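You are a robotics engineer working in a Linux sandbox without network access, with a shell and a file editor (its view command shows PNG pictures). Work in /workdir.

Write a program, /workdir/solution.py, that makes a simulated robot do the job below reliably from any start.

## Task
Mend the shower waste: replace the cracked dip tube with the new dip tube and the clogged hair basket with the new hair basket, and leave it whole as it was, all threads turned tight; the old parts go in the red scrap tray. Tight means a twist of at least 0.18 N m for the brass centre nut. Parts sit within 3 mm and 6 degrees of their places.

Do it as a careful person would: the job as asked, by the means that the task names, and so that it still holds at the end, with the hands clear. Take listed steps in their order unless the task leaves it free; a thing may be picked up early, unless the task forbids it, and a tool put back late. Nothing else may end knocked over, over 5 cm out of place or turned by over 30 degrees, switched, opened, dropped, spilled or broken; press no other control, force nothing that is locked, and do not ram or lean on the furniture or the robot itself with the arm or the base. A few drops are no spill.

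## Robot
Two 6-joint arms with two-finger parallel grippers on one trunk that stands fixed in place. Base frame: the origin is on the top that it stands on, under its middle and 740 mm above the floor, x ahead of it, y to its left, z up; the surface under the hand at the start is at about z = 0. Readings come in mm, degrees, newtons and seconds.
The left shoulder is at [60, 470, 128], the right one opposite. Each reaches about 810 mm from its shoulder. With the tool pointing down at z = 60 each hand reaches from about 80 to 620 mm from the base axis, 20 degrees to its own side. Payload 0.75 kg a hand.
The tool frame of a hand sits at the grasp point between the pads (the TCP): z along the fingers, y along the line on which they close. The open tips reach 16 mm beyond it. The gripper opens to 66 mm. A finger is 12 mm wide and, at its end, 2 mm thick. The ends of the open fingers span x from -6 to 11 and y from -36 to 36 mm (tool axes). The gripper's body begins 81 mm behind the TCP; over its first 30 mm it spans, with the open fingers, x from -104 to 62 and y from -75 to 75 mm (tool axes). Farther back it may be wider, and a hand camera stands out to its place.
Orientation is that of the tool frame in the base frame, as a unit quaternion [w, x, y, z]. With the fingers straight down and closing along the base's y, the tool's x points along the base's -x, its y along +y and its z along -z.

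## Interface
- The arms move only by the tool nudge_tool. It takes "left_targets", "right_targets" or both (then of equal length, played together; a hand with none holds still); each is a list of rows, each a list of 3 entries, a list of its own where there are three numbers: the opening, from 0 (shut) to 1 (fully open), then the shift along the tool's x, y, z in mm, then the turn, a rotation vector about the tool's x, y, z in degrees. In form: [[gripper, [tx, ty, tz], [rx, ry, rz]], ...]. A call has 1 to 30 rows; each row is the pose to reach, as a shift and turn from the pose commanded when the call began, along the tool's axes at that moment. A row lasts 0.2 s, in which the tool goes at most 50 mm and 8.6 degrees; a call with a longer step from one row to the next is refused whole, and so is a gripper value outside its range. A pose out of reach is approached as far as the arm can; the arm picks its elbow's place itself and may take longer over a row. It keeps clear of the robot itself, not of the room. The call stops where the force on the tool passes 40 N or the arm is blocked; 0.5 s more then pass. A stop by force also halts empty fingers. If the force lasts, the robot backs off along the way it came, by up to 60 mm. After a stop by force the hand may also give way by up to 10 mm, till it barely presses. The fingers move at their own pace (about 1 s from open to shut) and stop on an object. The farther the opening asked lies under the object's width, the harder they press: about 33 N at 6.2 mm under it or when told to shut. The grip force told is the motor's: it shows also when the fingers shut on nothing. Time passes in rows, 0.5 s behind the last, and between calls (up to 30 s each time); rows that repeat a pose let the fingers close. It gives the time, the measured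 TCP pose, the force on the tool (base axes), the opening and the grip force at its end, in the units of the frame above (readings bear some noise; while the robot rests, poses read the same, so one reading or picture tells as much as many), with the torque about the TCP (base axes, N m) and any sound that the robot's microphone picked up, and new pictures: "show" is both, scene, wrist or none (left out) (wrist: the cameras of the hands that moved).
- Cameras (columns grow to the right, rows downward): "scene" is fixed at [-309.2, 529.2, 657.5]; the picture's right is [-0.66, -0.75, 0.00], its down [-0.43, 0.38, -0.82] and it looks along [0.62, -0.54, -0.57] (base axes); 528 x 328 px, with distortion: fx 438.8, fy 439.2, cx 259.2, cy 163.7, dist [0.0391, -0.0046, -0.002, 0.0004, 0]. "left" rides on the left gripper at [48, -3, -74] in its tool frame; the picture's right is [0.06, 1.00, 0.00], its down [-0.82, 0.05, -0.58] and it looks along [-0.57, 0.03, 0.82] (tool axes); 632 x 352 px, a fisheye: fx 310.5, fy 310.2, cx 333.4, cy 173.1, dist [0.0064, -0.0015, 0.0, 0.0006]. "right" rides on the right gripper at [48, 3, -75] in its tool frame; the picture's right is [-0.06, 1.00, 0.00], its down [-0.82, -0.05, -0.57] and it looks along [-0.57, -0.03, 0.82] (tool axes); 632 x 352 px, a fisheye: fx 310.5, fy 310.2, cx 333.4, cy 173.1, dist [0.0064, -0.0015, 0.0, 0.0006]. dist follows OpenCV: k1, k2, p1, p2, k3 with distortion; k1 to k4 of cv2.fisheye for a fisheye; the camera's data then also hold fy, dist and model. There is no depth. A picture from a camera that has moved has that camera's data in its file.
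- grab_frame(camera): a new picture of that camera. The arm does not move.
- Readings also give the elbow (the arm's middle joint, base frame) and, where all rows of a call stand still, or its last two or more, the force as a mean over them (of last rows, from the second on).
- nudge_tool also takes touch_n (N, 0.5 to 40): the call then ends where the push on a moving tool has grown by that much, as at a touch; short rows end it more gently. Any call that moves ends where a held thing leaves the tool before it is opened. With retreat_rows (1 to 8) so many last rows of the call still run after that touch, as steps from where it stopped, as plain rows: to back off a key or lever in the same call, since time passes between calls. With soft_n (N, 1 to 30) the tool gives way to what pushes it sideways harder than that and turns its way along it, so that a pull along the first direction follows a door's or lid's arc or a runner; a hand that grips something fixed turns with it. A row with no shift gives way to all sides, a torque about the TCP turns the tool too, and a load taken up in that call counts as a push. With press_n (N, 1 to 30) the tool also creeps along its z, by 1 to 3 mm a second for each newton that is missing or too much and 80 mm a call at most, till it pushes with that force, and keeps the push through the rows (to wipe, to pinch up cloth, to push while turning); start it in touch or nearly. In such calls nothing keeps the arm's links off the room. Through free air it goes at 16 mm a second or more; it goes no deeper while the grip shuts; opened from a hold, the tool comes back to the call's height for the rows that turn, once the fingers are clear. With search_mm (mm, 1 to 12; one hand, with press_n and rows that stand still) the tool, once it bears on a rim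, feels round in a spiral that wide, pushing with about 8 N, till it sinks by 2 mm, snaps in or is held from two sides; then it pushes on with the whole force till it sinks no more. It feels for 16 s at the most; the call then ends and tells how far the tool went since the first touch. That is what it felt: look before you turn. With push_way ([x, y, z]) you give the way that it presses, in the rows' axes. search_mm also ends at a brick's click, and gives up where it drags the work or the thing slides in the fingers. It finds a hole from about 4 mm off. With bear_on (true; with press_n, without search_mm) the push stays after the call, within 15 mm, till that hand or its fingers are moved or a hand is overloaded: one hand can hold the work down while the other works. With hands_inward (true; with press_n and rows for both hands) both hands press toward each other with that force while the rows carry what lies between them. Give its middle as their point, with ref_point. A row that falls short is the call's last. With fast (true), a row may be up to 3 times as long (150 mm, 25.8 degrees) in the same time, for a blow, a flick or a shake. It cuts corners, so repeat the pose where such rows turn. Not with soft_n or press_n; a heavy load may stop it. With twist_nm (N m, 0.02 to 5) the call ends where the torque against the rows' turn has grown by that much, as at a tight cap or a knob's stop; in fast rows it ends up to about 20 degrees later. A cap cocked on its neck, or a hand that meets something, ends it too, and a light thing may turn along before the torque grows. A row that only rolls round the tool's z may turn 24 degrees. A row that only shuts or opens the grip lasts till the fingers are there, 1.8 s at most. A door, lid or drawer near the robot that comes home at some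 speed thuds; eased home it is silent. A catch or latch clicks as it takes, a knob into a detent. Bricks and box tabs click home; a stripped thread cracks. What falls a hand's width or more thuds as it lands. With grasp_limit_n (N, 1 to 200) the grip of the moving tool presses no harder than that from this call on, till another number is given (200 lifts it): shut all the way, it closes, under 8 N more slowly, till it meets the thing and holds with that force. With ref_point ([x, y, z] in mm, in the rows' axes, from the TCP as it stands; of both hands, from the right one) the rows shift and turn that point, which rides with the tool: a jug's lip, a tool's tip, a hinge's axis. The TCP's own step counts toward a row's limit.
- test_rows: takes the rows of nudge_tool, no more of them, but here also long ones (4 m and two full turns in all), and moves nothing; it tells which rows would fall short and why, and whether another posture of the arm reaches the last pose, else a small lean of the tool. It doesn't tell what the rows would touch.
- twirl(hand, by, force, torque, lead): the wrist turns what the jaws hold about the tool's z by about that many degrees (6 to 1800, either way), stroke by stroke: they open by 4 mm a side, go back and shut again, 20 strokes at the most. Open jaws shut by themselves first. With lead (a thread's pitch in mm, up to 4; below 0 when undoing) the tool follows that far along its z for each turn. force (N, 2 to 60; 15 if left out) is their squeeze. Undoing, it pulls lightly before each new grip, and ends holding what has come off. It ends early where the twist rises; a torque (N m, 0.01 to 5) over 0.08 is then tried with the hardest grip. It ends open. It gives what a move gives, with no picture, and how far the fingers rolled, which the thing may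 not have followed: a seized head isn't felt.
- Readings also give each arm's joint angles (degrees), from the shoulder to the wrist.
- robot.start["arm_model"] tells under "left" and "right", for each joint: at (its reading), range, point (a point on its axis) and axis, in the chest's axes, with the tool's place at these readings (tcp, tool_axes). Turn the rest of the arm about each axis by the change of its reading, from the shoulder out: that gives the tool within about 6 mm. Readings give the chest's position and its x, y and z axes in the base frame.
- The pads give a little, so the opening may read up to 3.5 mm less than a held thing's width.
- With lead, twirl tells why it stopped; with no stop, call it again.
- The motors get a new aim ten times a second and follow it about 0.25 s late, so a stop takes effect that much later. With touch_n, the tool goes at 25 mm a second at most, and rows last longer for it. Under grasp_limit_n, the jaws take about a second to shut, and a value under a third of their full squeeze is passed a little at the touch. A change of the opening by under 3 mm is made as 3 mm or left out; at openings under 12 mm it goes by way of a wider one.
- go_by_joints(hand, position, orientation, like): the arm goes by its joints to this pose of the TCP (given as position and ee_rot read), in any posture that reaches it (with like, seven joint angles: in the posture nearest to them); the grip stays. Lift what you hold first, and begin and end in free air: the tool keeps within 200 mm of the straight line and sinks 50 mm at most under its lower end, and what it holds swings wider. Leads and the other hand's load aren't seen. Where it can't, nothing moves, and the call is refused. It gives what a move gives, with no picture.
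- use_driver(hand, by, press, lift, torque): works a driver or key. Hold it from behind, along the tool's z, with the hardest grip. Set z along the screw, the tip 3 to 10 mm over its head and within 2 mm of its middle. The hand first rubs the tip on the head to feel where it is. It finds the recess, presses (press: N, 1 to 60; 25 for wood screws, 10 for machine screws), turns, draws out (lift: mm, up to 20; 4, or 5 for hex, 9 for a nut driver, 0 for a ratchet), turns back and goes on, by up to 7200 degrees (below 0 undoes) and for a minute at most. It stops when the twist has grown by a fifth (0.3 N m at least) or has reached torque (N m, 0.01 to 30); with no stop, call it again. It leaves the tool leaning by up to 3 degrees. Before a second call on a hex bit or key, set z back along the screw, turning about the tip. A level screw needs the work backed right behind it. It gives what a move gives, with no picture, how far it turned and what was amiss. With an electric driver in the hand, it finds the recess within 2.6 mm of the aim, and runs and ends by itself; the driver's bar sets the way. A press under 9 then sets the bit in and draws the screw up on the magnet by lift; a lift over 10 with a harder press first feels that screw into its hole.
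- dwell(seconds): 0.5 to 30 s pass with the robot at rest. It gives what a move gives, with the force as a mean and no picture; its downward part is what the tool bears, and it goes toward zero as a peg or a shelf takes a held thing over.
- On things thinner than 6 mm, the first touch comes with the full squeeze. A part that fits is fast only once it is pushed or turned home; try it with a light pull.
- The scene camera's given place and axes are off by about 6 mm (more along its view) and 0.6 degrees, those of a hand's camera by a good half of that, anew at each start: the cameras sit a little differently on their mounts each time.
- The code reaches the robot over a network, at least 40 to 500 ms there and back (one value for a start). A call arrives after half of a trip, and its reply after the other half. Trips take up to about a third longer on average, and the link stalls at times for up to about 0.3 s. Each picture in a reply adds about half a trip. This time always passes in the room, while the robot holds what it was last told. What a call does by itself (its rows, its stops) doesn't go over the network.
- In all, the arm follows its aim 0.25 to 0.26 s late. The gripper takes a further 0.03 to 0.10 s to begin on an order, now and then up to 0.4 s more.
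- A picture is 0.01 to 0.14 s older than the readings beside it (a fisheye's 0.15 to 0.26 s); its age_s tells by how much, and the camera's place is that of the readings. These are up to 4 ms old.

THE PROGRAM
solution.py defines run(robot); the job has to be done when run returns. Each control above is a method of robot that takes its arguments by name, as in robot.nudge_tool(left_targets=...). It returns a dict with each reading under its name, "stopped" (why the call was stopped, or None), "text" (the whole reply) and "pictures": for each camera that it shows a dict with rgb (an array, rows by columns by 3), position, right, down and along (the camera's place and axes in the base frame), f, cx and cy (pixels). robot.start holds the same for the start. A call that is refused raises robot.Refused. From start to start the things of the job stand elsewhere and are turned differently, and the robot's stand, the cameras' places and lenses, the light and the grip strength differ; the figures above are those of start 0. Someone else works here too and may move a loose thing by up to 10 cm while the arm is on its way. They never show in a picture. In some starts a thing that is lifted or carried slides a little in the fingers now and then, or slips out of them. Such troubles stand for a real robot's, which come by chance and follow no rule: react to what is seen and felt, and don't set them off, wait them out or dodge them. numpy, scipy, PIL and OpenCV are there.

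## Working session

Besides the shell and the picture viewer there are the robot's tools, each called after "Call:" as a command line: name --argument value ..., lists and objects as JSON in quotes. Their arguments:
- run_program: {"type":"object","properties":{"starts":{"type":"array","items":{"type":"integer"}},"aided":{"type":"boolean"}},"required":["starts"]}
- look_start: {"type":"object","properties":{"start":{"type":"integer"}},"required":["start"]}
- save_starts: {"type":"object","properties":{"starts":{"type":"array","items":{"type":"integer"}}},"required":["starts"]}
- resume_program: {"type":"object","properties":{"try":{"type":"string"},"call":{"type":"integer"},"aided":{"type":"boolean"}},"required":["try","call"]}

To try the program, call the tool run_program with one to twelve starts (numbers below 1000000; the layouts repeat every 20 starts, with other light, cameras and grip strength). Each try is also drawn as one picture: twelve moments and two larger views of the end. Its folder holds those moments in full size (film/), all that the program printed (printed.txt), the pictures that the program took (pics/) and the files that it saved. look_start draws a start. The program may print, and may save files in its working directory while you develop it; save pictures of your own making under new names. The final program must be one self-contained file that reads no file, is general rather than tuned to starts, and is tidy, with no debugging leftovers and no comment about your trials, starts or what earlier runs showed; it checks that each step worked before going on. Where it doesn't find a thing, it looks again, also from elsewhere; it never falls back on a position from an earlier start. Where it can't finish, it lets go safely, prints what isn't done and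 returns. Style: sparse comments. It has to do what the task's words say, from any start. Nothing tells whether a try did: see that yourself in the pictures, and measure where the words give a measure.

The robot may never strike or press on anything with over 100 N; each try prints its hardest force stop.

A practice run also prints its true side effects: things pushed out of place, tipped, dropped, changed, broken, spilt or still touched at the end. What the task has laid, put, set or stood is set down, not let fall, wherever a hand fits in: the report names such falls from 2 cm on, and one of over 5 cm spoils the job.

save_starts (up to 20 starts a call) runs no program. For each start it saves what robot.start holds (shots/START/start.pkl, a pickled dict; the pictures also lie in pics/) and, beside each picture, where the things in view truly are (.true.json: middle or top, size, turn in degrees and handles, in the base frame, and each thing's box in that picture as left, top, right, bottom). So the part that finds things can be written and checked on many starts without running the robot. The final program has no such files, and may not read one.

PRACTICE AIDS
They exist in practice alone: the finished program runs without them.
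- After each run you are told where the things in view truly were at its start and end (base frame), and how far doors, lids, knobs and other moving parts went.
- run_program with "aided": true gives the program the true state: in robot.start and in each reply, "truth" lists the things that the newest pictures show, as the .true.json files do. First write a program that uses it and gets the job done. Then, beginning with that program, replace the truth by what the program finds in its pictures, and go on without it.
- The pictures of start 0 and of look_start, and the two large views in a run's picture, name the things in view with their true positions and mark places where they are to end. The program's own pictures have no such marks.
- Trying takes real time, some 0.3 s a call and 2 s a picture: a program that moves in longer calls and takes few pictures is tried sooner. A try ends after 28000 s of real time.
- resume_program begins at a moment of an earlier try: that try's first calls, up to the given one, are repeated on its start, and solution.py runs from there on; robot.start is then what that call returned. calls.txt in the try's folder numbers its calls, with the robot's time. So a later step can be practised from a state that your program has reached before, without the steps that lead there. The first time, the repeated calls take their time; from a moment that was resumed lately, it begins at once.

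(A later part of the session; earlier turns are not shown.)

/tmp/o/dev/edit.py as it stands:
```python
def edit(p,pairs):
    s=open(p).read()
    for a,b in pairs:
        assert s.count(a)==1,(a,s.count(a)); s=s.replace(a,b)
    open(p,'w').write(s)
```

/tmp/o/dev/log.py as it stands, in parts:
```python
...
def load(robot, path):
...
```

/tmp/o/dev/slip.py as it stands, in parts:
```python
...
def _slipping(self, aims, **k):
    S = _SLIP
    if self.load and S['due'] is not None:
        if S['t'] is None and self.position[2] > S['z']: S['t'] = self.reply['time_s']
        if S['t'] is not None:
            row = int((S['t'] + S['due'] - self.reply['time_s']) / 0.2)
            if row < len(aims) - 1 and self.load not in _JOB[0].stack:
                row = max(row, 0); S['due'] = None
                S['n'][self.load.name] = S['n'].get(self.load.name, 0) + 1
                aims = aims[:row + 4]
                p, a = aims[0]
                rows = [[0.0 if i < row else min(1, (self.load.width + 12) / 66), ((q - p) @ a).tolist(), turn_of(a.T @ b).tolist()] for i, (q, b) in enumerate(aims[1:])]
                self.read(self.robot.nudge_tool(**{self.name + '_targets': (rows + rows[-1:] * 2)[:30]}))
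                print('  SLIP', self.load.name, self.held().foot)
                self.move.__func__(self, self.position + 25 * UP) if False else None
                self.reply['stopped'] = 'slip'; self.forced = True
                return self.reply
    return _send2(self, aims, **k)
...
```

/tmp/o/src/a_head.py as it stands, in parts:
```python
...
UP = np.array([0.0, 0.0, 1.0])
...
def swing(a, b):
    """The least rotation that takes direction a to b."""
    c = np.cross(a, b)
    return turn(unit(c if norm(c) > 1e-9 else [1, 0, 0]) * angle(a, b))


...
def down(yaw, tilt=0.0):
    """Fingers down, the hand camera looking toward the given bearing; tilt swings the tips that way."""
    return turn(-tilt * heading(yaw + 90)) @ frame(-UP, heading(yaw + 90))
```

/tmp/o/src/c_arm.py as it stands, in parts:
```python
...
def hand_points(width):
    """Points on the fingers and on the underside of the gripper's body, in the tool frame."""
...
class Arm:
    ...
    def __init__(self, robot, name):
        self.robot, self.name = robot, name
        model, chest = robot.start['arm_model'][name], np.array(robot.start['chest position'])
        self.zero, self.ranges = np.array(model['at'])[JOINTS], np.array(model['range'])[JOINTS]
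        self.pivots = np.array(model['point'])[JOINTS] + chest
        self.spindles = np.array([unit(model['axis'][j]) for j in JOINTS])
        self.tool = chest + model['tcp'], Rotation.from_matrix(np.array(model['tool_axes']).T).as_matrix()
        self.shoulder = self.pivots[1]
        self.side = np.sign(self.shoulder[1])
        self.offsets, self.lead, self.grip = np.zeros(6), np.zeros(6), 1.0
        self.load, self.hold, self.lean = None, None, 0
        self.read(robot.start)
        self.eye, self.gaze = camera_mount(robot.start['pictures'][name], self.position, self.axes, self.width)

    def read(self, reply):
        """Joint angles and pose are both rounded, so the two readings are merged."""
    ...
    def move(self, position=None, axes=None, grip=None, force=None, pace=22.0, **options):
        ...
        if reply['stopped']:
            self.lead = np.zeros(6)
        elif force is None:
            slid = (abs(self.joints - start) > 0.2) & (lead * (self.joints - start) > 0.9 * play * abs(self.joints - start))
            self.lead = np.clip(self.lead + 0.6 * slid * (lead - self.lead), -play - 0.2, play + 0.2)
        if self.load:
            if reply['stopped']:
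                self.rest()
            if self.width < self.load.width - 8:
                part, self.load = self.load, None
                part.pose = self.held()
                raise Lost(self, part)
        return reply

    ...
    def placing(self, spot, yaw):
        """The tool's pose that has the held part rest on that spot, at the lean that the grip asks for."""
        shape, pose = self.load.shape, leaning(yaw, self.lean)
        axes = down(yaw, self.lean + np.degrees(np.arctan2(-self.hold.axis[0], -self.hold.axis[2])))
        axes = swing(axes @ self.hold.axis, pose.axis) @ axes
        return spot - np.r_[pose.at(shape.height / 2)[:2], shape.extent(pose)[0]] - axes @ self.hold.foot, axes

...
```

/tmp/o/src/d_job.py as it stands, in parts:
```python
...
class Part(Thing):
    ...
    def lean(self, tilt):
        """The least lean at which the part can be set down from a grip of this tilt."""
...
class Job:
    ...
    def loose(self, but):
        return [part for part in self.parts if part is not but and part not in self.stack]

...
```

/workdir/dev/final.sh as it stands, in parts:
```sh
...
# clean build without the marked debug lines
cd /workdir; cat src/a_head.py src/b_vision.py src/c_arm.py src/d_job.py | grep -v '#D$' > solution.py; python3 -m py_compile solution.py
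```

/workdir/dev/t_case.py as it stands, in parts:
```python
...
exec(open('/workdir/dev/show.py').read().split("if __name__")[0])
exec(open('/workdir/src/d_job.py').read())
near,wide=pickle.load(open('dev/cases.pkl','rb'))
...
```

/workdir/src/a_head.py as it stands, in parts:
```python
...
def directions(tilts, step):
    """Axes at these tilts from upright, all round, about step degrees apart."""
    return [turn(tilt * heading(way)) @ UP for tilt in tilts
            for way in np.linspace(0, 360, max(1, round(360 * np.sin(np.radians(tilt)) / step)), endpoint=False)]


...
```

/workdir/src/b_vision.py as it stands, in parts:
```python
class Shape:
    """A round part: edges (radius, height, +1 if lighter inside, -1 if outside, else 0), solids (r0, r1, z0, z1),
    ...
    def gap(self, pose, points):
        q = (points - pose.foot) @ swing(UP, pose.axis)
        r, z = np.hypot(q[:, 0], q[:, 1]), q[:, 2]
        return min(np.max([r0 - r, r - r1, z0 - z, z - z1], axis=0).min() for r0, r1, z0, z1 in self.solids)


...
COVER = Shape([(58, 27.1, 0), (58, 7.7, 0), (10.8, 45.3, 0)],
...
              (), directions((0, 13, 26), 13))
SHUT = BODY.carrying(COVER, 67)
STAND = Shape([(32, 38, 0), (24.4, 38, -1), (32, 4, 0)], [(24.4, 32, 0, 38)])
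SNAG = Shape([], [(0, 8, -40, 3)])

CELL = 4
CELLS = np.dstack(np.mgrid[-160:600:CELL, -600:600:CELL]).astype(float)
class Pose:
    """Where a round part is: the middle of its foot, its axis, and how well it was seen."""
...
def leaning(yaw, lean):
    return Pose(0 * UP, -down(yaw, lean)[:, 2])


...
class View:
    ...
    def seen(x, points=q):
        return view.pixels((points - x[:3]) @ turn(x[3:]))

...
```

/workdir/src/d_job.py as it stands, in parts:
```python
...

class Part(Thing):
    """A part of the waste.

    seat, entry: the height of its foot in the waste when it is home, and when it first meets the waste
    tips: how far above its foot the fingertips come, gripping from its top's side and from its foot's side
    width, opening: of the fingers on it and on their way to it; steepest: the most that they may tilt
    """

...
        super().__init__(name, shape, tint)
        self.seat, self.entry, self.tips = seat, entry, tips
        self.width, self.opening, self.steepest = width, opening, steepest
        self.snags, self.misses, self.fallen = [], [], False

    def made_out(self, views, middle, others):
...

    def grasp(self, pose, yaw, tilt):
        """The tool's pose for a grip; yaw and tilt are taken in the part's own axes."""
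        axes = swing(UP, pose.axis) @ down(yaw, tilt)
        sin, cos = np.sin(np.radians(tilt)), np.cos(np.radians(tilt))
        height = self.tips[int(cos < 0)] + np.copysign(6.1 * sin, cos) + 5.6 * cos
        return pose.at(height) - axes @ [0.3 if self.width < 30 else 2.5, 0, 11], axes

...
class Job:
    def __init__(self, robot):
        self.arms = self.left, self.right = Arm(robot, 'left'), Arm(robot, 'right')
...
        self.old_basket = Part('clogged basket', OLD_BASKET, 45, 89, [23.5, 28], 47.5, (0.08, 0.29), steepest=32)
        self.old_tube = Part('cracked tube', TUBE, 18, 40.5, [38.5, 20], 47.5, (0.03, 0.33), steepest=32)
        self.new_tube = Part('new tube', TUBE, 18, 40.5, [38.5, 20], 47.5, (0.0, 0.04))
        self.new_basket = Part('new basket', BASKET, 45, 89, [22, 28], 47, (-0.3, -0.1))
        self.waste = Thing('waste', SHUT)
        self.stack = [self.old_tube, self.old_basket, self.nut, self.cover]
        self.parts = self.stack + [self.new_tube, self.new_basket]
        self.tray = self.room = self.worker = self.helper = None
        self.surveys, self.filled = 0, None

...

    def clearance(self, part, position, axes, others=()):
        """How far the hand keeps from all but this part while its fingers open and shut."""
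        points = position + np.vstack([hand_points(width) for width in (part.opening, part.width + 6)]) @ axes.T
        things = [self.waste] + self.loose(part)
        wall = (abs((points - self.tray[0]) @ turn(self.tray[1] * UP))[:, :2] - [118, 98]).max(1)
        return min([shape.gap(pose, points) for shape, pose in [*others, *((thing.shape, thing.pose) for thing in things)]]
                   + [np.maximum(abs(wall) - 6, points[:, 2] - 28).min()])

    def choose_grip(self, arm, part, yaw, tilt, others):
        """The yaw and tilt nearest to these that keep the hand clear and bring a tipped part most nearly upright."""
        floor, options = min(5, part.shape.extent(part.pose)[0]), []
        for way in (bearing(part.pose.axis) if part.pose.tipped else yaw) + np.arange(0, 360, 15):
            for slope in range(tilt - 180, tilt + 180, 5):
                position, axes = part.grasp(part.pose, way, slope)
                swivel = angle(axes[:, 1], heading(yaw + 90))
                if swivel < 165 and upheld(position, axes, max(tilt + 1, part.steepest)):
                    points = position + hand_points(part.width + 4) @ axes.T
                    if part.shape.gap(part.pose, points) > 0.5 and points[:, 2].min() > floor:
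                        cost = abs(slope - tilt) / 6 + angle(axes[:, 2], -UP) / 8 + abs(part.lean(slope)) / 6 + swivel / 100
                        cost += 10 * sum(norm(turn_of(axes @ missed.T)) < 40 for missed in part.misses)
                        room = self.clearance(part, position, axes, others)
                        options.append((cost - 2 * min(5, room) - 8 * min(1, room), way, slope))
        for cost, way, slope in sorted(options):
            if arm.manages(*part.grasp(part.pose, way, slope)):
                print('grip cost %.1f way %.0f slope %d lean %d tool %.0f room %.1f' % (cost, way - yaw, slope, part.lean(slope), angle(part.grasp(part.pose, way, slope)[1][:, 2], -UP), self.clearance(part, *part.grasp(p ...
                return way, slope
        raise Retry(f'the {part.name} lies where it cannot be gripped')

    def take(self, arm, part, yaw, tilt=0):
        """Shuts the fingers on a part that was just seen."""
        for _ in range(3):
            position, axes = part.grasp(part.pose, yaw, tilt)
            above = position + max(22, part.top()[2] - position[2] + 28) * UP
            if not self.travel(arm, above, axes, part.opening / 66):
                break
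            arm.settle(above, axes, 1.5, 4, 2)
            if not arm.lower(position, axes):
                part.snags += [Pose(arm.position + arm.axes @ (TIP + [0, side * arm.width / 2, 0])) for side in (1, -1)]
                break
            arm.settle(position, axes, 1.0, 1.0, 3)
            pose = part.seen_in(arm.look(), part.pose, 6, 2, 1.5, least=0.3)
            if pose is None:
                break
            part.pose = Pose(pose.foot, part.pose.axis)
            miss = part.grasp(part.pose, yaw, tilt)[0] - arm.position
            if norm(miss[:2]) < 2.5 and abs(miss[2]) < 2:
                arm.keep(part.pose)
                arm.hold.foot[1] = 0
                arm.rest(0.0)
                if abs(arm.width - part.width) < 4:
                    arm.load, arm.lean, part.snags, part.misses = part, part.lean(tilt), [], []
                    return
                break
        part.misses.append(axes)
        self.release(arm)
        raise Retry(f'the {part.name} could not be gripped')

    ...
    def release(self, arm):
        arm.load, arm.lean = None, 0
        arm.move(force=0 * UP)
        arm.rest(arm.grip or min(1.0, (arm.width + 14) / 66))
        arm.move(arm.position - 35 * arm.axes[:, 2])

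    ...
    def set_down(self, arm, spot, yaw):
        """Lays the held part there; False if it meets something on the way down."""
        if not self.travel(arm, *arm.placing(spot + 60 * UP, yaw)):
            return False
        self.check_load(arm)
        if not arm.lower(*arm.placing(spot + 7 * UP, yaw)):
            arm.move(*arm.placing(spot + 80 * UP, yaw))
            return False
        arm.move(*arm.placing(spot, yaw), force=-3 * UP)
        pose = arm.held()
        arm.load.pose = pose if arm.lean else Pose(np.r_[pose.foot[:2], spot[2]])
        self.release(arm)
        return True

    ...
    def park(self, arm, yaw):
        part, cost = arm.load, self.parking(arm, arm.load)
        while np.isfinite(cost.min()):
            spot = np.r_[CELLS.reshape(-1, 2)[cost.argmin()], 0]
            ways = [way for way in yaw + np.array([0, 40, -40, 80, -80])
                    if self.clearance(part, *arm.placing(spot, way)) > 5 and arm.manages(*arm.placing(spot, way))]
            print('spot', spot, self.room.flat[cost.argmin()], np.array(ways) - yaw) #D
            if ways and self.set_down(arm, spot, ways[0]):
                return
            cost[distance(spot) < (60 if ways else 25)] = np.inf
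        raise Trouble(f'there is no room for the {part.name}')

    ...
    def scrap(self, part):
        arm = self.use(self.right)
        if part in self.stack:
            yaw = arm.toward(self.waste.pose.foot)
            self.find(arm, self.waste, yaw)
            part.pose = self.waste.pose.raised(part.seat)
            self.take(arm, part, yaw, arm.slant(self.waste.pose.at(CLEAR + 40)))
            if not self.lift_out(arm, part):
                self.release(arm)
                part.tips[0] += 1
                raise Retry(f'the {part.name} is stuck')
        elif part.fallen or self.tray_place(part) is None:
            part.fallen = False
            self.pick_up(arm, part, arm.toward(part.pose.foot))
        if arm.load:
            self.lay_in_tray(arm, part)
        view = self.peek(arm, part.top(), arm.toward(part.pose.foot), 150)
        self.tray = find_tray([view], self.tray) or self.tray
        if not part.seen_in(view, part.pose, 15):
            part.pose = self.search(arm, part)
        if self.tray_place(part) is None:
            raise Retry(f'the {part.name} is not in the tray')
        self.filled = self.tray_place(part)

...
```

View /tmp/m.png

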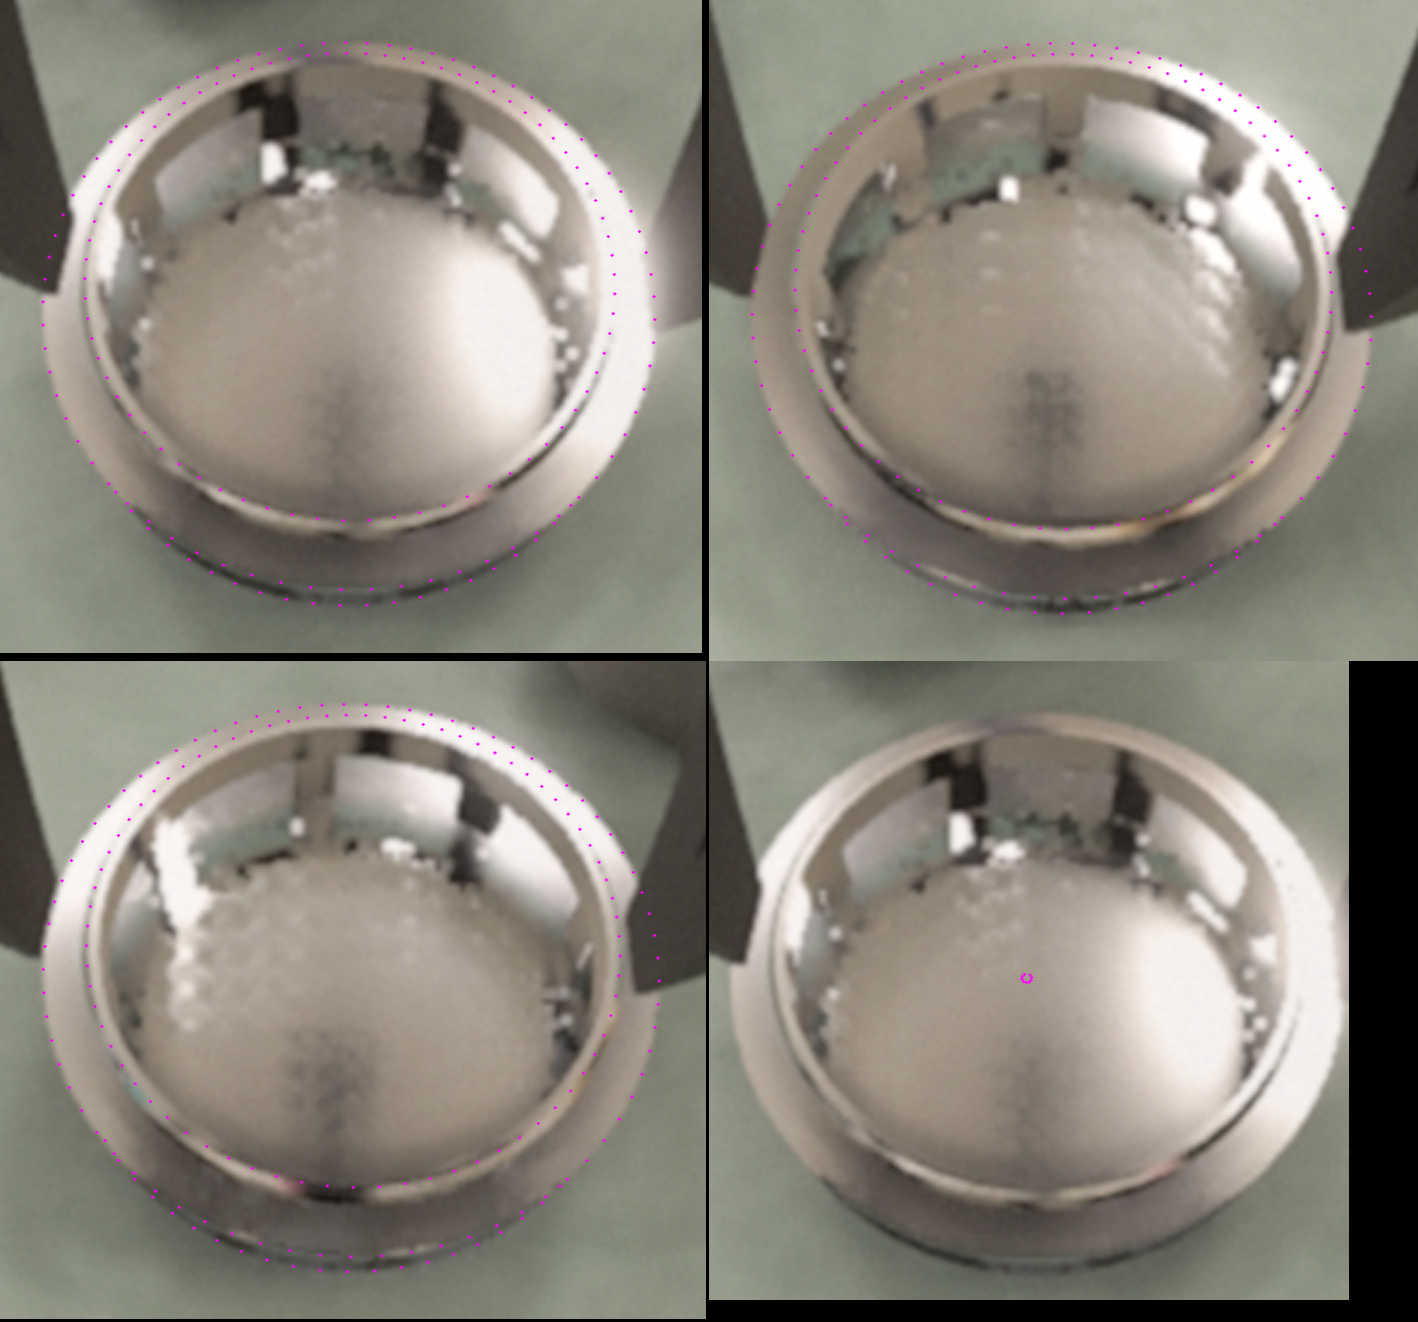

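```bash
cd /workdir && grep -n '\.width\|\.opening\|\.tips' src/*.py dev/slip.py | grep -v 'arm\.width\|self\.width,' | cut -c1-170; python3 - <<'E'
exec(open('dev/edit.py').read())
edit('src/b_vision.py',[
('''(0, 58, 7.7, 9), (0, 48, 0, 7.7), (0, 10.8, 27, 45.3)],
              (), directions((0, 13, 26), 13))''','''(46, 58, 7.7, 9), (46, 49, 0, 7.7), (0, 10.8, 27, 45.3)],
              [(46, 0)], directions((0, 13, 26, 45, 60, 75, 90, 159, 180), 13))'''),
('''SNAG = Shape([], [(0, 8, -40, 3)])
''','''SNAG = Shape([], [(0, 8, -40, 3)])
POST = Shape([], [(0, 51, 0, 45), (0, 38, 45, 95), (0, 20, 95, 600)])
''')])
edit('src/c_arm.py',[
("self.load, self.hold, self.lean = None, None, 0","self.load, self.hold, self.slope = None, None, 0"),
("            if self.width < self.load.width - 8:","            if self.width < self.load.pinch(self.slope).width - 8 or 'left the tool' in reply['text']:"),
('''        shape, pose = self.load.shape, leaning(yaw, self.lean)
        axes = down(yaw, self.lean + np''','''        shape, lean = self.load.shape, self.load.lean(self.slope)
        pose = leaning(yaw, lean)
        axes = down(yaw, lean + np'''),
])
edit('src/d_job.py',[
('''class Part(Thing):''','''class Pinch:
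    """How the fingers take a part: how far above its foot their tips come, their opening on it and on their way to it,
    and how far beside its axis they shut."""

    def __init__(self, tips, width, opening=66, aside=0):
        self.tips, self.width, self.opening, self.aside = tips, width, opening, aside


class Part(Thing):'''),
('''    tips: how far above its foot the fingertips come, gripping from its top's side and from its foot's side
    width, opening: of the fingers on it and on their way to it; steepest: the most that they may tilt
''','''    pinches: from its top's side and from its foot's side; steepest: the most that the fingers may tilt
'''),
("def __init__(self, name, shape, seat, entry, tips, width, tint=None, opening=66, steepest=57):","def __init__(self, name, shape, seat, entry, pinches, tint=None, steepest=57):"),
('''        self.seat, self.entry, self.tips = seat, entry, tips
        self.width, self.opening, self.steepest = width, opening, steepest
''','''        self.seat, self.entry, self.pinches, self.steepest = seat, entry, pinches, steepest
'''),
('''    def grasp(self, pose, yaw, tilt):''','''    def pinch(self, tilt):
        return self.pinches[int(np.cos(np.radians(tilt)) < 0)]

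    def grasp(self, pose, yaw, tilt):'''),
('''        axes = swing(UP, pose.axis) @ down(yaw, tilt)
''','''        axes, pinch = swing(UP, pose.axis) @ down(yaw, tilt), self.pinch(tilt)
'''),
("self.tips[int(cos < 0)] + np","pinch.tips + np"),
("[0.3 if self.width < 30 else 2.5, 0, 11]","[0.3 if pinch.width < 30 else 2.5, pinch.aside, 11]"),
("[34, 44], 22.6, opening=42.6)","[Pinch(34, 22.6, 42.6), Pinch(6.5, 3, 15, 47.5)])"),
("[2.5, 12], 25.5, (0.05, 0.52), opening=37.5)","[Pinch(2.5, 25.5, 37.5), Pinch(12, 25.5, 37.5)], (0.05, 0.52))"),
("[23.5, 28], 47.5, (0.08, 0.29), steepest=32)","[Pinch(23.5, 47.5), Pinch(28, 47.5)], (0.08, 0.29), 32)"),
("[38.5, 20], 47.5, (0.03, 0.33), steepest=32)","[Pinch(38.5, 47.5), Pinch(20, 47.5)], (0.03, 0.33), 32)"),
("[38.5, 20], 47.5, (0.0, 0.04))","[Pinch(38.5, 47.5), Pinch(20, 47.5)], (0.0, 0.04))"),
("[22, 28], 47, (-0.3, -0.1))","[Pinch(22, 47), Pinch(28, 47)], (-0.3, -0.1))"),
("def clearance(self, part, position, axes, others=()):","def clearance(self, part, slope, position, axes, others=()):"),
('''        points = position + np.vstack([hand_points(width) for width in (part.opening, part.width + 6)]) @ axes.T
        things = [self.waste] + self.loose(part)
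''','''        pinch = part.pinch(slope)
        points = position + np.vstack([hand_points(width) for width in (pinch.opening, pinch.width + 6)]) @ axes.T
        others = [*others, (POST, Pose(0 * UP))] + [(thing.shape, thing.pose) for thing in [self.waste] + self.loose(part)]
'''),
('''        return min([shape.gap(pose, points) for shape, pose in [*others, *((thing.shape, thing.pose) for thing in things)]]
                   + [np.maximum(abs(wall) - 6, points[:, 2] - 28).min()])
''','''        return min(np.maximum(abs(wall) - 6, points[:, 2] - 28).min(), *(shape.gap(pose, points) for shape, pose in others))
'''),
("hand_points(part.width + 4)","hand_points(part.pinch(slope).width + 4)"),
("room = self.clearance(part, position, axes, others)","room = self.clearance(part, slope, position, axes, others)"),
("self.clearance(part, *part.grasp(part.pose, way, slope), others)","self.clearance(part, slope, *part.grasp(part.pose, way, slope), others)"),
('''        """Shuts the fingers on a part that was just seen."""
''','''        """Shuts the fingers on a part that was just seen."""
        pinch = part.pinch(tilt)
'''),
("part.opening / 66","pinch.opening / 66"),
("arm.hold.foot[1] = 0","arm.hold.foot[1] = pinch.aside"),
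("abs(arm.width - part.width) < 4","abs(arm.width - pinch.width) < 4"),
("arm.load, arm.lean, part.snags, part.misses = part, part.lean(tilt), [], []","arm.load, arm.slope, part.snags, part.misses = part, tilt, [], []"),
("arm.load, arm.lean = None, 0","arm.load, arm.slope = None, 0"),
("pose if arm.lean else","pose if arm.load.lean(arm.slope) else"),
("self.clearance(part, *arm.placing(spot, way))","self.clearance(part, arm.slope, *arm.placing(spot, way))"),
("part.tips[0] += 1","part.pinches[0].tips += 1"),
])
s=open('dev/slip.py').read().replace("self.load.width + 12","self.load.pinch(self.slope).width + 12"); open('dev/slip.py','w').write(s)
E
grep -n '\.lean\b' src/*.py | cut -c1-160; python3 dev/mkcases.py | grep 'cover' | awk '$4>5' 
```

```text
src/c_arm.py:52:        self.eye, self.gaze = camera_mount(robot.start['pictures'][name], self.position, self.axes, self.width)
src/c_arm.py:137:            if self.width < self.load.width - 8:
src/c_arm.py:212:        mask_fingers(view, self.position, self.axes, self.width)
src/d_job.py:31:        self.seat, self.entry, self.tips = seat, entry, tips
src/d_job.py:53:        height = self.tips[int(cos < 0)] + np.copysign(6.1 * sin, cos) + 5.6 * cos
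src/d_job.py:54:        return pose.at(height) - axes @ [0.3 if self.width < 30 else 2.5, 0, 11], axes
src/d_job.py:259:        points = position + np.vstack([hand_points(width) for width in (part.opening, part.width + 6)]) @ axes.T
src/d_job.py:273:                    points = position + hand_points(part.width + 4) @ axes.T
src/d_job.py:290:            if not self.travel(arm, above, axes, part.opening / 66):
src/d_job.py:681:                part.tips[0] += 1
dev/slip.py:34:                rows = [[0.0 if i < row else min(1, (self.load.width + 12) / 66), ((q - p) @ a).tolist(), turn_of(a.T @ b).tolist()] for i, (q, b) in enume
dev/slip.py:54:    if getattr(self, 'forced', False) and self.load: self.grip = min(1, (self.load.width + 12) / 66)
src/c_arm.py:204:        shape, lean = self.load.shape, self.load.lean(self.slope)
src/d_job.py:284:                        cost = abs(slope - tilt) / 6 + angle(axes[:, 2], -UP) / 8 + abs(part.lean(slope)) / 6 + swivel / 100
src/d_job.py:290:                print('grip cost %.1f way %.0f slope %d lean %d tool %.0f room %.1f' % (cost, way - yaw, slope, part.lean(slope), angle(part.gr
src/d_job.py:392:        arm.load.pose = pose if arm.load.lean(arm.slope) else Pose(np.r_[pose.foot[:2], spot[2]])
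86 042_17 cover 180 [ 6. -5. -2.] r 208 z 23
87 042_17 cover 180 [176. -77.  72.] r 208 z 23
138 046_64 cover 180 [-7.  5.  4.] r 157 z 23
139 046_64 cover 180 [ 151. -250.    4.] r 157 z 23
143 046_65 cover 177 [ 34. 143.  61.] r 161 z 38
197 048_65 cover 26 [ 135. -103.  -16.] r 145 z 41
198 048_65 cover 26 [ 4. 10.  0.] r 145 z 41
199 048_65 cover 26 [-106.   45.  294.] r 145 z 41
263 050_42 cover 61 [ 3. -1.  2.] r 88 z 58
264 050_42 cover 61 [-334. -307.   95.] r 88 z 58
278 050_49 cover 12 [ 0. -0. -4.] r 129 z 32
```

```bash
cd /workdir && wc -l src/*.py && cat dev/final.sh dev/b.sh dev/mk.sh && diff -r src old/src_050
```

```text
   69 src/a_head.py
  381 src/b_vision.py
  237 src/c_arm.py
  762 src/d_job.py
 1449 total
#!/bin/bash
# clean build without the marked debug lines
cd /workdir; cat src/a_head.py src/b_vision.py src/c_arm.py src/d_job.py | grep -v '#D$' > solution.py; python3 -m py_compile solution.py
#!/bin/bash
# dev build: dev/b.sh ["python line to append"]
cd /workdir; echo "$1" > /tmp/extra.py; dev/mk.sh src/d_job.py dev/log.py /tmp/extra.py
#!/bin/bash
# usage: dev/mk.sh file...  -> solution.py from src parts a..c plus the given files
cd /workdir; cat src/a_head.py src/b_vision.py src/c_arm.py "$@" > solution.py; python3 -m py_compile solution.py
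diff -r src/b_vision.py old/src_050/b_vision.py
39,40c39,40
<               [(0, 58, 25.8, 27.1), (0, 30, 27, 30), (46, 58, 7.7, 9), (46, 49, 0, 7.7), (0, 10.8, 27, 45.3)],
<               [(46, 0)], directions((0, 13, 26, 45, 60, 75, 90, 159, 180), 13))
---
>               [(0, 58, 25.8, 27.1), (0, 30, 27, 30), (0, 58, 7.7, 9), (0, 48, 0, 7.7), (0, 10.8, 27, 45.3)],
>               (), directions((0, 13, 26), 13))
44d43
< POST = Shape([], [(0, 51, 0, 45), (0, 38, 45, 95), (0, 20, 95, 600)])
diff -r src/c_arm.py old/src_050/c_arm.py
50c50
<         self.load, self.hold, self.slope = None, None, 0
---
>         self.load, self.hold, self.lean = None, None, 0
137c137
<             if self.width < self.load.pinch(self.slope).width - 8 or 'left the tool' in reply['text']:
---
>             if self.width < self.load.width - 8:
204,206c204,205
<         shape, lean = self.load.shape, self.load.lean(self.slope)
<         pose = leaning(yaw, lean)
<         axes = down(yaw, lean + np.degrees(np.arctan2(-self.hold.axis[0], -self.hold.axis[2])))
---
>         shape, pose = self.load.shape, leaning(yaw, self.lean)
>         axes = down(yaw, self.lean + np.degrees(np.arctan2(-self.hold.axis[0], -self.hold.axis[2])))
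diff -r src/d_job.py old/src_050/d_job.py
21,28d20
< class Pinch:
<     """How the fingers take a part: how far above its foot their tips come, their opening on it and on their way to it,
<     and how far beside its axis they shut."""
< 
<     def __init__(self, tips, width, opening=66, aside=0):
<         self.tips, self.width, self.opening, self.aside = tips, width, opening, aside
< 
< 
33c25,26
<     pinches: from its top's side and from its foot's side; steepest: the most that the fingers may tilt
---
>     tips: how far above its foot the fingertips come, gripping from its top's side and from its foot's side
>     width, opening: of the fingers on it and on their way to it; steepest: the most that they may tilt
36c29
<     def __init__(self, name, shape, seat, entry, pinches, tint=None, steepest=57):
---
>     def __init__(self, name, shape, seat, entry, tips, width, tint=None, opening=66, steepest=57):
38c31,32
<         self.seat, self.entry, self.pinches, self.steepest = seat, entry, pinches, steepest
---
>         self.seat, self.entry, self.tips = seat, entry, tips
>         self.width, self.opening, self.steepest = width, opening, steepest
55,57d48
<     def pinch(self, tilt):
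<         return self.pinches[int(np.cos(np.radians(tilt)) < 0)]
< 
60c51
<         axes, pinch = swing(UP, pose.axis) @ down(yaw, tilt), self.pinch(tilt)
---
>         axes = swing(UP, pose.axis) @ down(yaw, tilt)
62,63c53,54
<         height = pinch.tips + np.copysign(6.1 * sin, cos) + 5.6 * cos
<         return pose.at(height) - axes @ [0.3 if pinch.width < 30 else 2.5, pinch.aside, 11], axes
---
>         height = self.tips[int(cos < 0)] + np.copysign(6.1 * sin, cos) + 5.6 * cos
>         return pose.at(height) - axes @ [0.3 if self.width < 30 else 2.5, 0, 11], axes
89,94c80,85
<         self.cover = Part('cover', COVER, 67, 74.5, [Pinch(34, 22.6, 42.6), Pinch(6.5, 3, 15, 47.5)])
<         self.nut = Part('nut', NUT, 76, 89, [Pinch(2.5, 25.5, 37.5), Pinch(12, 25.5, 37.5)], (0.05, 0.52))
<         self.old_basket = Part('clogged basket', OLD_BASKET, 45, 89, [Pinch(23.5, 47.5), Pinch(28, 47.5)], (0.08, 0.29), 32)
<         self.old_tube = Part('cracked tube', TUBE, 18, 40.5, [Pinch(38.5, 47.5), Pinch(20, 47.5)], (0.03, 0.33), 32)
<         self.new_tube = Part('new tube', TUBE, 18, 40.5, [Pinch(38.5, 47.5), Pinch(20, 47.5)], (0.0, 0.04))
<         self.new_basket = Part('new basket', BASKET, 45, 89, [Pinch(22, 47), Pinch(28, 47)], (-0.3, -0.1))
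---
>         self.cover = Part('cover', COVER, 67, 74.5, [34, 44], 22.6, opening=42.6)
>         self.nut = Part('nut', NUT, 76, 89, [2.5, 12], 25.5, (0.05, 0.52), opening=37.5)
>         self.old_basket = Part('clogged basket', OLD_BASKET, 45, 89, [23.5, 28], 47.5, (0.08, 0.29), steepest=32)
>         self.old_tube = Part('cracked tube', TUBE, 18, 40.5, [38.5, 20], 47.5, (0.03, 0.33), steepest=32)
>         self.new_tube = Part('new tube', TUBE, 18, 40.5, [38.5, 20], 47.5, (0.0, 0.04))
>         self.new_basket = Part('new basket', BASKET, 45, 89, [22, 28], 47, (-0.3, -0.1))
266c257
<     def clearance(self, part, slope, position, axes, others=()):
---
>     def clearance(self, part, position, axes, others=()):
268,270c259,260
<         pinch = part.pinch(slope)
<         points = position + np.vstack([hand_points(width) for width in (pinch.opening, pinch.width + 6)]) @ axes.T
<         others = [*others, (POST, Pose(0 * UP))] + [(thing.shape, thing.pose) for thing in [self.waste] + self.loose(part)]
---
>         points = position + np.vstack([hand_points(width) for width in (part.opening, part.width + 6)]) @ axes.T
>         things = [self.waste] + self.loose(part)
272c262,263
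<         return min(np.maximum(abs(wall) - 6, points[:, 2] - 28).min(), *(shape.gap(pose, points) for shape, pose in others))
---
>         return min([shape.gap(pose, points) for shape, pose in [*others, *((thing.shape, thing.pose) for thing in things)]]
>                    + [np.maximum(abs(wall) - 6, points[:, 2] - 28).min()])
282c273
<                     points = position + hand_points(part.pinch(slope).width + 4) @ axes.T
---
>                     points = position + hand_points(part.width + 4) @ axes.T
286c277
<                         room = self.clearance(part, slope, position, axes, others)
---
>                         room = self.clearance(part, position, axes, others)
290c281
<                 print('grip cost %.1f way %.0f slope %d lean %d tool %.0f room %.1f' % (cost, way - yaw, slope, part.lean(slope), angle(part.grasp(part.pose, way, slope)[1][:, 2], -UP), self.clearance(part, slope, *part.grasp(part.pose, way, slope), others))) #D
---
>                 print('grip cost %.1f way %.0f slope %d lean %d tool %.0f room %.1f' % (cost, way - yaw, slope, part.lean(slope), angle(part.grasp(part.pose, way, slope)[1][:, 2], -UP), self.clearance(part, *part.grasp(part.pose, way, slope), others))) #D
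296d286
<         pinch = part.pinch(tilt)
300c290
<             if not self.travel(arm, above, axes, pinch.opening / 66):
---
>             if not self.travel(arm, above, axes, part.opening / 66):
314c304
<                 arm.hold.foot[1] = pinch.aside
---
>                 arm.hold.foot[1] = 0
316,317c306,307
<                 if abs(arm.width - pinch.width) < 4:
<                     arm.load, arm.slope, part.snags, part.misses = part, tilt, [], []
---
>                 if abs(arm.width - part.width) < 4:
>                     arm.load, arm.lean, part.snags, part.misses = part, part.lean(tilt), [], []
348c338
<         arm.load, arm.slope = None, 0
---
>         arm.load, arm.lean = None, 0
392c382
<         arm.load.pose = pose if arm.load.lean(arm.slope) else Pose(np.r_[pose.foot[:2], spot[2]])
---
>         arm.load.pose = pose if arm.lean else Pose(np.r_[pose.foot[:2], spot[2]])
410c400
<                     if self.clearance(part, arm.slope, *arm.placing(spot, way)) > 5 and arm.manages(*arm.placing(spot, way))]
---
>                     if self.clearance(part, *arm.placing(spot, way)) > 5 and arm.manages(*arm.placing(spot, way))]
691c681
<                 part.pinches[0].tips += 1
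---
>                 part.tips[0] += 1
```

```bash
cd /workdir && cat src/a_head.py src/c_arm.py
```

```text
"""Mends a shower waste: takes it apart, swaps the dip tube and the hair basket, and builds it up again.

All parts are round, so they are found by fitting their circular edges to the hand cameras' pictures.
The arms first calibrate themselves on the waste. The nearer one works the cover and the nut, and the other holds
the body down while the cover is pulled off. The right one clears away the old parts and the left one brings the new.
"""
from contextlib import suppress
from functools import lru_cache

import cv2
import numpy as np
from scipy.optimize import least_squares
from scipy.spatial.transform import Rotation

UP = np.array([0.0, 0.0, 1.0])


def unit(v):
    v = np.asarray(v, float)
    return v / np.linalg.norm(v)


def norm(v):
    return float(np.linalg.norm(v))


def angle(a, b):
    return float(np.degrees(np.arccos(np.clip(unit(a) @ unit(b), -1, 1))))


def turn(vector):
    return Rotation.from_rotvec(vector, degrees=True).as_matrix()


def turn_of(matrix):
    return Rotation.from_matrix(matrix).as_rotvec(degrees=True)


def swing(a, b):
    """The least rotation that takes direction a to b."""
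    c = np.cross(a, b)
    return turn(unit(c if norm(c) > 1e-9 else [1, 0, 0]) * angle(a, b))


def frame(z, y):
    z = unit(z)
    y = unit(y - z * (y @ z))
    return np.column_stack([np.cross(y, z), y, z])


def heading(degrees):
    return np.array([np.cos(np.radians(degrees)), np.sin(np.radians(degrees)), 0.0])


def bearing(v):
    return float(np.degrees(np.arctan2(v[1], v[0])))


def directions(tilts, step):
    """Axes at these tilts from upright, all round, about step degrees apart."""
    return [turn(tilt * heading(way)) @ UP for tilt in tilts
            for way in np.linspace(0, 360, max(1, round(360 * np.sin(np.radians(tilt)) / step)), endpoint=False)]


def down(yaw, tilt=0.0):
    """Fingers down, the hand camera looking toward the given bearing; tilt swings the tips that way."""
    return turn(-tilt * heading(yaw + 90)) @ frame(-UP, heading(yaw + 90))




JOINTS = [0, 1, 3, 4, 5, 6]
STIFFNESS = np.array([0.75, 4.6, 4.0, 0.17, 0.65, 0.18])  # N m per degree
SAG = np.array([0.0, -1.1, -0.38, 0.0, -0.05, 0.0])
SPARE = np.array([10, 10, 20, 10, 10, 10])
REACH, HAND = 580.0, 200.0  # shoulder to wrist with the elbow still bent; wrist to TCP


@lru_cache
def hand_points(width):
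    """Points on the fingers and on the underside of the gripper's body, in the tool frame."""
    z = np.linspace(16.6, -45, 18)
    back, front, thick = (np.interp(z, [-45, -32, -12, 16.6], v) for v in ([-15, -11, -7, -2], [27, 25, 17, 8.6], [42, 14, 7, 1.5]))
    half = np.vstack([np.column_stack([x, width / 2 + y, z]) for x in (back, front) for y in (thick, 0 * z)]
                     + [np.mgrid[-104:67:17, 0:76:25, -81:-80].reshape(3, -1).T])
    return np.vstack([half, half * [1, -1, 1]])


def upheld(position, axes, steepest):
    """Whether the tool tilts by no more than that, with its body above the trays' walls."""
    return angle(axes[:, 2], -UP) <= steepest and min((position + axes @ [x, 0, -81])[2] for x in (-104, 66)) > 33


class Trouble(Exception):
    """The job cannot go on."""


class Retry(Exception):
    """The step has to be begun again."""


class Lost(Exception):
    """Names an arm and a part that is not where that arm should have it."""


class Arm:
    """One arm, in calibrated poses. Its joints stick, so their aims lead them by the play that friction leaves."""

    def __init__(self, robot, name):
        self.robot, self.name = robot, name
        model, chest = robot.start['arm_model'][name], np.array(robot.start['chest position'])
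        self.zero, self.ranges = np.array(model['at'])[JOINTS], np.array(model['range'])[JOINTS]
        self.pivots = np.array(model['point'])[JOINTS] + chest
        self.spindles = np.array([unit(model['axis'][j]) for j in JOINTS])
        self.tool = chest + model['tcp'], Rotation.from_matrix(np.array(model['tool_axes']).T).as_matrix()
        self.shoulder = self.pivots[1]
        self.side = np.sign(self.shoulder[1])
        self.offsets, self.lead, self.grip = np.zeros(6), np.zeros(6), 1.0
        self.load, self.hold, self.slope = None, None, 0
        self.read(robot.start)
        self.eye, self.gaze = camera_mount(robot.start['pictures'][name], self.position, self.axes, self.width)

    def read(self, reply):
        """Joint angles and pose are both rounded, so the two readings are merged."""
        w, x, y, z = reply[self.name + '_ee_rot']
        joints = np.array(reply[self.name + '_joint angles'])[JOINTS]
        position, axes, jacobian = self.kinematics(joints)
        error = np.r_[reply[self.name + '_position'] - position, turn_of(Rotation.from_quat([x, y, z, w]).as_matrix() @ axes.T)]
        weighted = jacobian.T * [0.2, 0.2, 0.2, 1, 1, 1]
        self.joints = joints + self.offsets + np.linalg.solve(weighted @ jacobian + np.eye(6), weighted @ error)
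        self.position, self.axes, _ = self.kinematics(self.joints)
        self.width, self.reply = reply[self.name + '_width'], reply
        return reply

    def kinematics(self, joints):
        """The TCP's position and axes, and their change per degree of each joint."""
        steps = turn(self.spindles * (joints - self.zero)[:, None])
        rotation, shift, spindles, pivots = np.eye(3), np.zeros(3), [], []
        for step, spindle, pivot in zip(steps, self.spindles, self.pivots):
            spindles.append(rotation @ spindle)
            pivots.append(rotation @ pivot + shift)
            rotation = rotation @ step
            shift = pivots[-1] - rotation @ pivot
        position = rotation @ self.tool[0] + shift
        jacobian = np.hstack([np.radians(np.cross(spindles, position - np.array(pivots))), spindles]).T
        return position, rotation @ self.tool[1], jacobian

    def solve(self, position, axes, joints):
        for _ in range(12):
            p, a, jacobian = self.kinematics(joints)
            error = np.r_[position - p, turn_of(axes @ a.T)]
            step = np.linalg.solve(jacobian.T @ jacobian + 0.01 * np.eye(6), jacobian.T @ error)
            joints = joints + step / max(1, abs(step).max() / 25)
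            if abs(jacobian @ step).max() < 0.05:
                break
        return joints

    def toward(self, point):
        return bearing(point - self.shoulder)

    def reaches(self, position, axes):
        return norm(position - HAND * axes[:, 2] - self.shoulder) < REACH

    def manages(self, position, axes):
        """Whether the joints take this pose with travel to spare."""
        joints = self.solve(position, axes, self.joints)
        spare = np.minimum(joints - self.ranges[:, 0], self.ranges[:, 1] - joints)
        return self.reaches(position, axes) and norm(self.kinematics(joints)[0] - position) < 2 and (spare > SPARE).all()

    def slant(self, position):
        """The least tilt of the fingers away from the shoulder with which the arm reaches this far."""
        return next((t for t in range(0, 40, 2) if self.reaches(position, down(self.toward(position), t))), 40)

    def move(self, position=None, axes=None, grip=None, force=None, pace=22.0, **options):
        """Goes straight to a pose. With force, it expects to meet something there and bears on it with that many N."""
        position = self.position if position is None else np.array(position, float)
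        axes = self.axes if axes is None else axes
        self.grip = self.grip if grip is None else grip
        shift, twist = position - self.position, turn_of(axes @ self.axes.T)
        count = int(np.ceil(max(norm(shift) / pace, norm(twist) / 4.5))) + 2
        joints, lead, bias = self.joints, self.lead, SAG - self.offsets
        aims = [self.kinematics(joints + bias + lead)[:2]]
        for k in range(1, count + 1):
            share = np.sin(k / count * np.pi / 2)
            place = self.position + share * shift
            before, joints = joints, self.solve(place, turn(share * twist) @ self.axes, joints)
            play = np.array([0.15, 0.0016 * norm((place - self.shoulder)[:2]), 0.37, 0.1, 0.15, 0.15])
            if force is None:
                lead = np.clip(np.clip(lead, -play, play) + 15 * play * (joints - before), -play, play)
            else:
                strain = np.degrees(self.kinematics(joints)[2][:3].T @ force) / 1000 / STIFFNESS
                goal = strain + play * np.clip(5 * (joints - self.joints + strain), -1, 1)
                lead = self.lead + share * (goal - self.lead)
            aims.append(self.kinematics(joints + bias + lead)[:2])
        start = self.joints
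        reply = self.send(aims, **options)
        self.lead = joints + lead - self.joints
        if reply['stopped']:
            self.lead = np.zeros(6)
        elif force is None:
            slid = (abs(self.joints - start) > 0.2) & (lead * (self.joints - start) > 0.9 * play * abs(self.joints - start))
            self.lead = np.clip(self.lead + 0.6 * slid * (lead - self.lead), -play - 0.2, play + 0.2)
        if self.load:
            if reply['stopped']:
                self.rest()
            if self.width < self.load.pinch(self.slope).width - 8 or 'left the tool' in reply['text']:
                part, self.load = self.load, None
                part.pose = self.held()
                raise Lost(self, part)
        return reply

    def send(self, aims, **options):
        path = aims[:1]
        for position, axes in aims[1:]:
            p, a = path[-1]
            twist = turn_of(axes @ a.T)
            count = int(max(norm(position - p) / 45, norm(twist) / 8)) + 1
            path += [(p + (position - p) * k / count, turn(twist * k / count) @ a) for k in range(1, count + 1)]
        for first in range(0, len(path) - 1, 30):
            p, a = path[first]
            rows = [[self.grip, ((q - p) @ a).tolist(), turn_of(a.T @ b).tolist()] for q, b in path[first + 1:first + 31]]
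            if self.read(self.robot.nudge_tool(**{self.name + '_targets': rows}, **options))['stopped']:
                break
        return self.reply

    def rest(self, grip=None, **options):
        """Keeps the aims as they are; the fingers may move."""
        self.grip = self.grip if grip is None else grip
        aim = self.joints + self.lead
        self.read(self.robot.nudge_tool(**{self.name + '_targets': [[self.grip, [0, 0, 0], [0, 0, 0]]]}, **options))
        self.lead = aim - self.joints
        return self.reply

    def roll(self, degrees, grip=None, step=20.0, **options):
        """Turns the wrist alone, once the fingers have moved; clockwise from above is positive."""
        count, aim = int(np.ceil(abs(degrees) / step)), self.joints + self.lead
        self.grip = self.grip if grip is None else grip
        rows = [[self.grip, [0, 0, 0], [0, 0, degrees * k / count]] for k in range(grip is None, count + 1)]
        self.read(self.robot.nudge_tool(**{self.name + '_targets': rows}, **options))
        self.lead = np.r_[(aim - self.joints)[:5], 0] * (not self.reply['stopped'])
        return self.reply

    def twist(self):
        return self.reply[self.name + '_wrist_torque'][2]

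    def settle(self, position, axes, within=1.0, height=1.5, tries=6):
        """Moves and corrects until the TCP is that near, sideways and in height."""
        for _ in range(tries):
            self.move(position, axes)
            miss = self.position - position
            if self.reply['stopped']:
                break
            if norm(miss[:2]) < within and abs(miss[2]) < height and norm(turn_of(axes @ self.axes.T)) < 1.2:
                return True
        return False

    def lower(self, position, axes):
        """Comes down on a pose by feel; False if the tool lands on something before."""
        for _ in range(3):
            self.move(position, axes, pace=5, touch_n=12)
            if self.position[2] < position[2] + 4:
                return True
        return False

    def held(self):
        return Pose(self.position + self.axes @ self.hold.foot, self.axes @ self.hold.axis)

    def keep(self, pose):
        self.hold = Pose((pose.foot - self.position) @ self.axes, pose.axis @ self.axes)

    def placing(self, spot, yaw):
        """The tool's pose that has the held part rest on that spot, at the lean that the grip asks for."""
        shape, lean = self.load.shape, self.load.lean(self.slope)
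        pose = leaning(yaw, lean)
        axes = down(yaw, lean + np.degrees(np.arctan2(-self.hold.axis[0], -self.hold.axis[2])))
        axes = swing(axes @ self.hold.axis, pose.axis) @ axes
        return spot - np.r_[pose.at(shape.height / 2)[:2], shape.extent(pose)[0]] - axes @ self.hold.foot, axes

    def look(self):
        picture = self.rest(show='wrist')['pictures'][self.name]
        view = View(picture, self.position + self.axes @ self.eye, self.axes @ self.gaze)
        mask_fingers(view, self.position, self.axes, self.width)
        return view


def calibrate(arms, sightings):
    """Finds the joints' offsets from sightings (arm, joints, middle and axis in the tool frame) of the shut waste."""

    def misfit(x):
        rows = [x[:18] / np.tile([1, 1, 1, 2, 2, 2, 0.5, 0.5, 0.5], 2) * 0.6]
        for arm, joints, middle, axis in sightings:
            own = x[9 * arms.index(arm):][:9]
            position, axes, _ = arm.kinematics(joints + own[:6])
            axes = axes @ turn(own[6:])
            rows.append(np.r_[position + axes @ middle - np.r_[x[18:], 90], np.degrees(axes @ axis)[:2] * 1.5]
                        * 130 / norm(middle - arm.eye))
        return np.concatenate(rows)

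    guess = np.median([arm.kinematics(q)[0] + arm.kinematics(q)[1] @ middle for arm, q, middle, _ in sightings], axis=0)
    x = least_squares(misfit, np.r_[np.zeros(18), guess[:2]], loss='soft_l1', f_scale=3).x
    x = least_squares(misfit, x, loss='cauchy', f_scale=1.5).x
    for arm, own in zip(arms, (x[:9], x[9:18])):
        arm.offsets = arm.offsets + own[:6]
        arm.eye, arm.gaze = turn(own[6:]) @ arm.eye, turn(own[6:]) @ arm.gaze
        arm.read(arm.reply)
    return Pose(np.r_[x[18:], 0])
```

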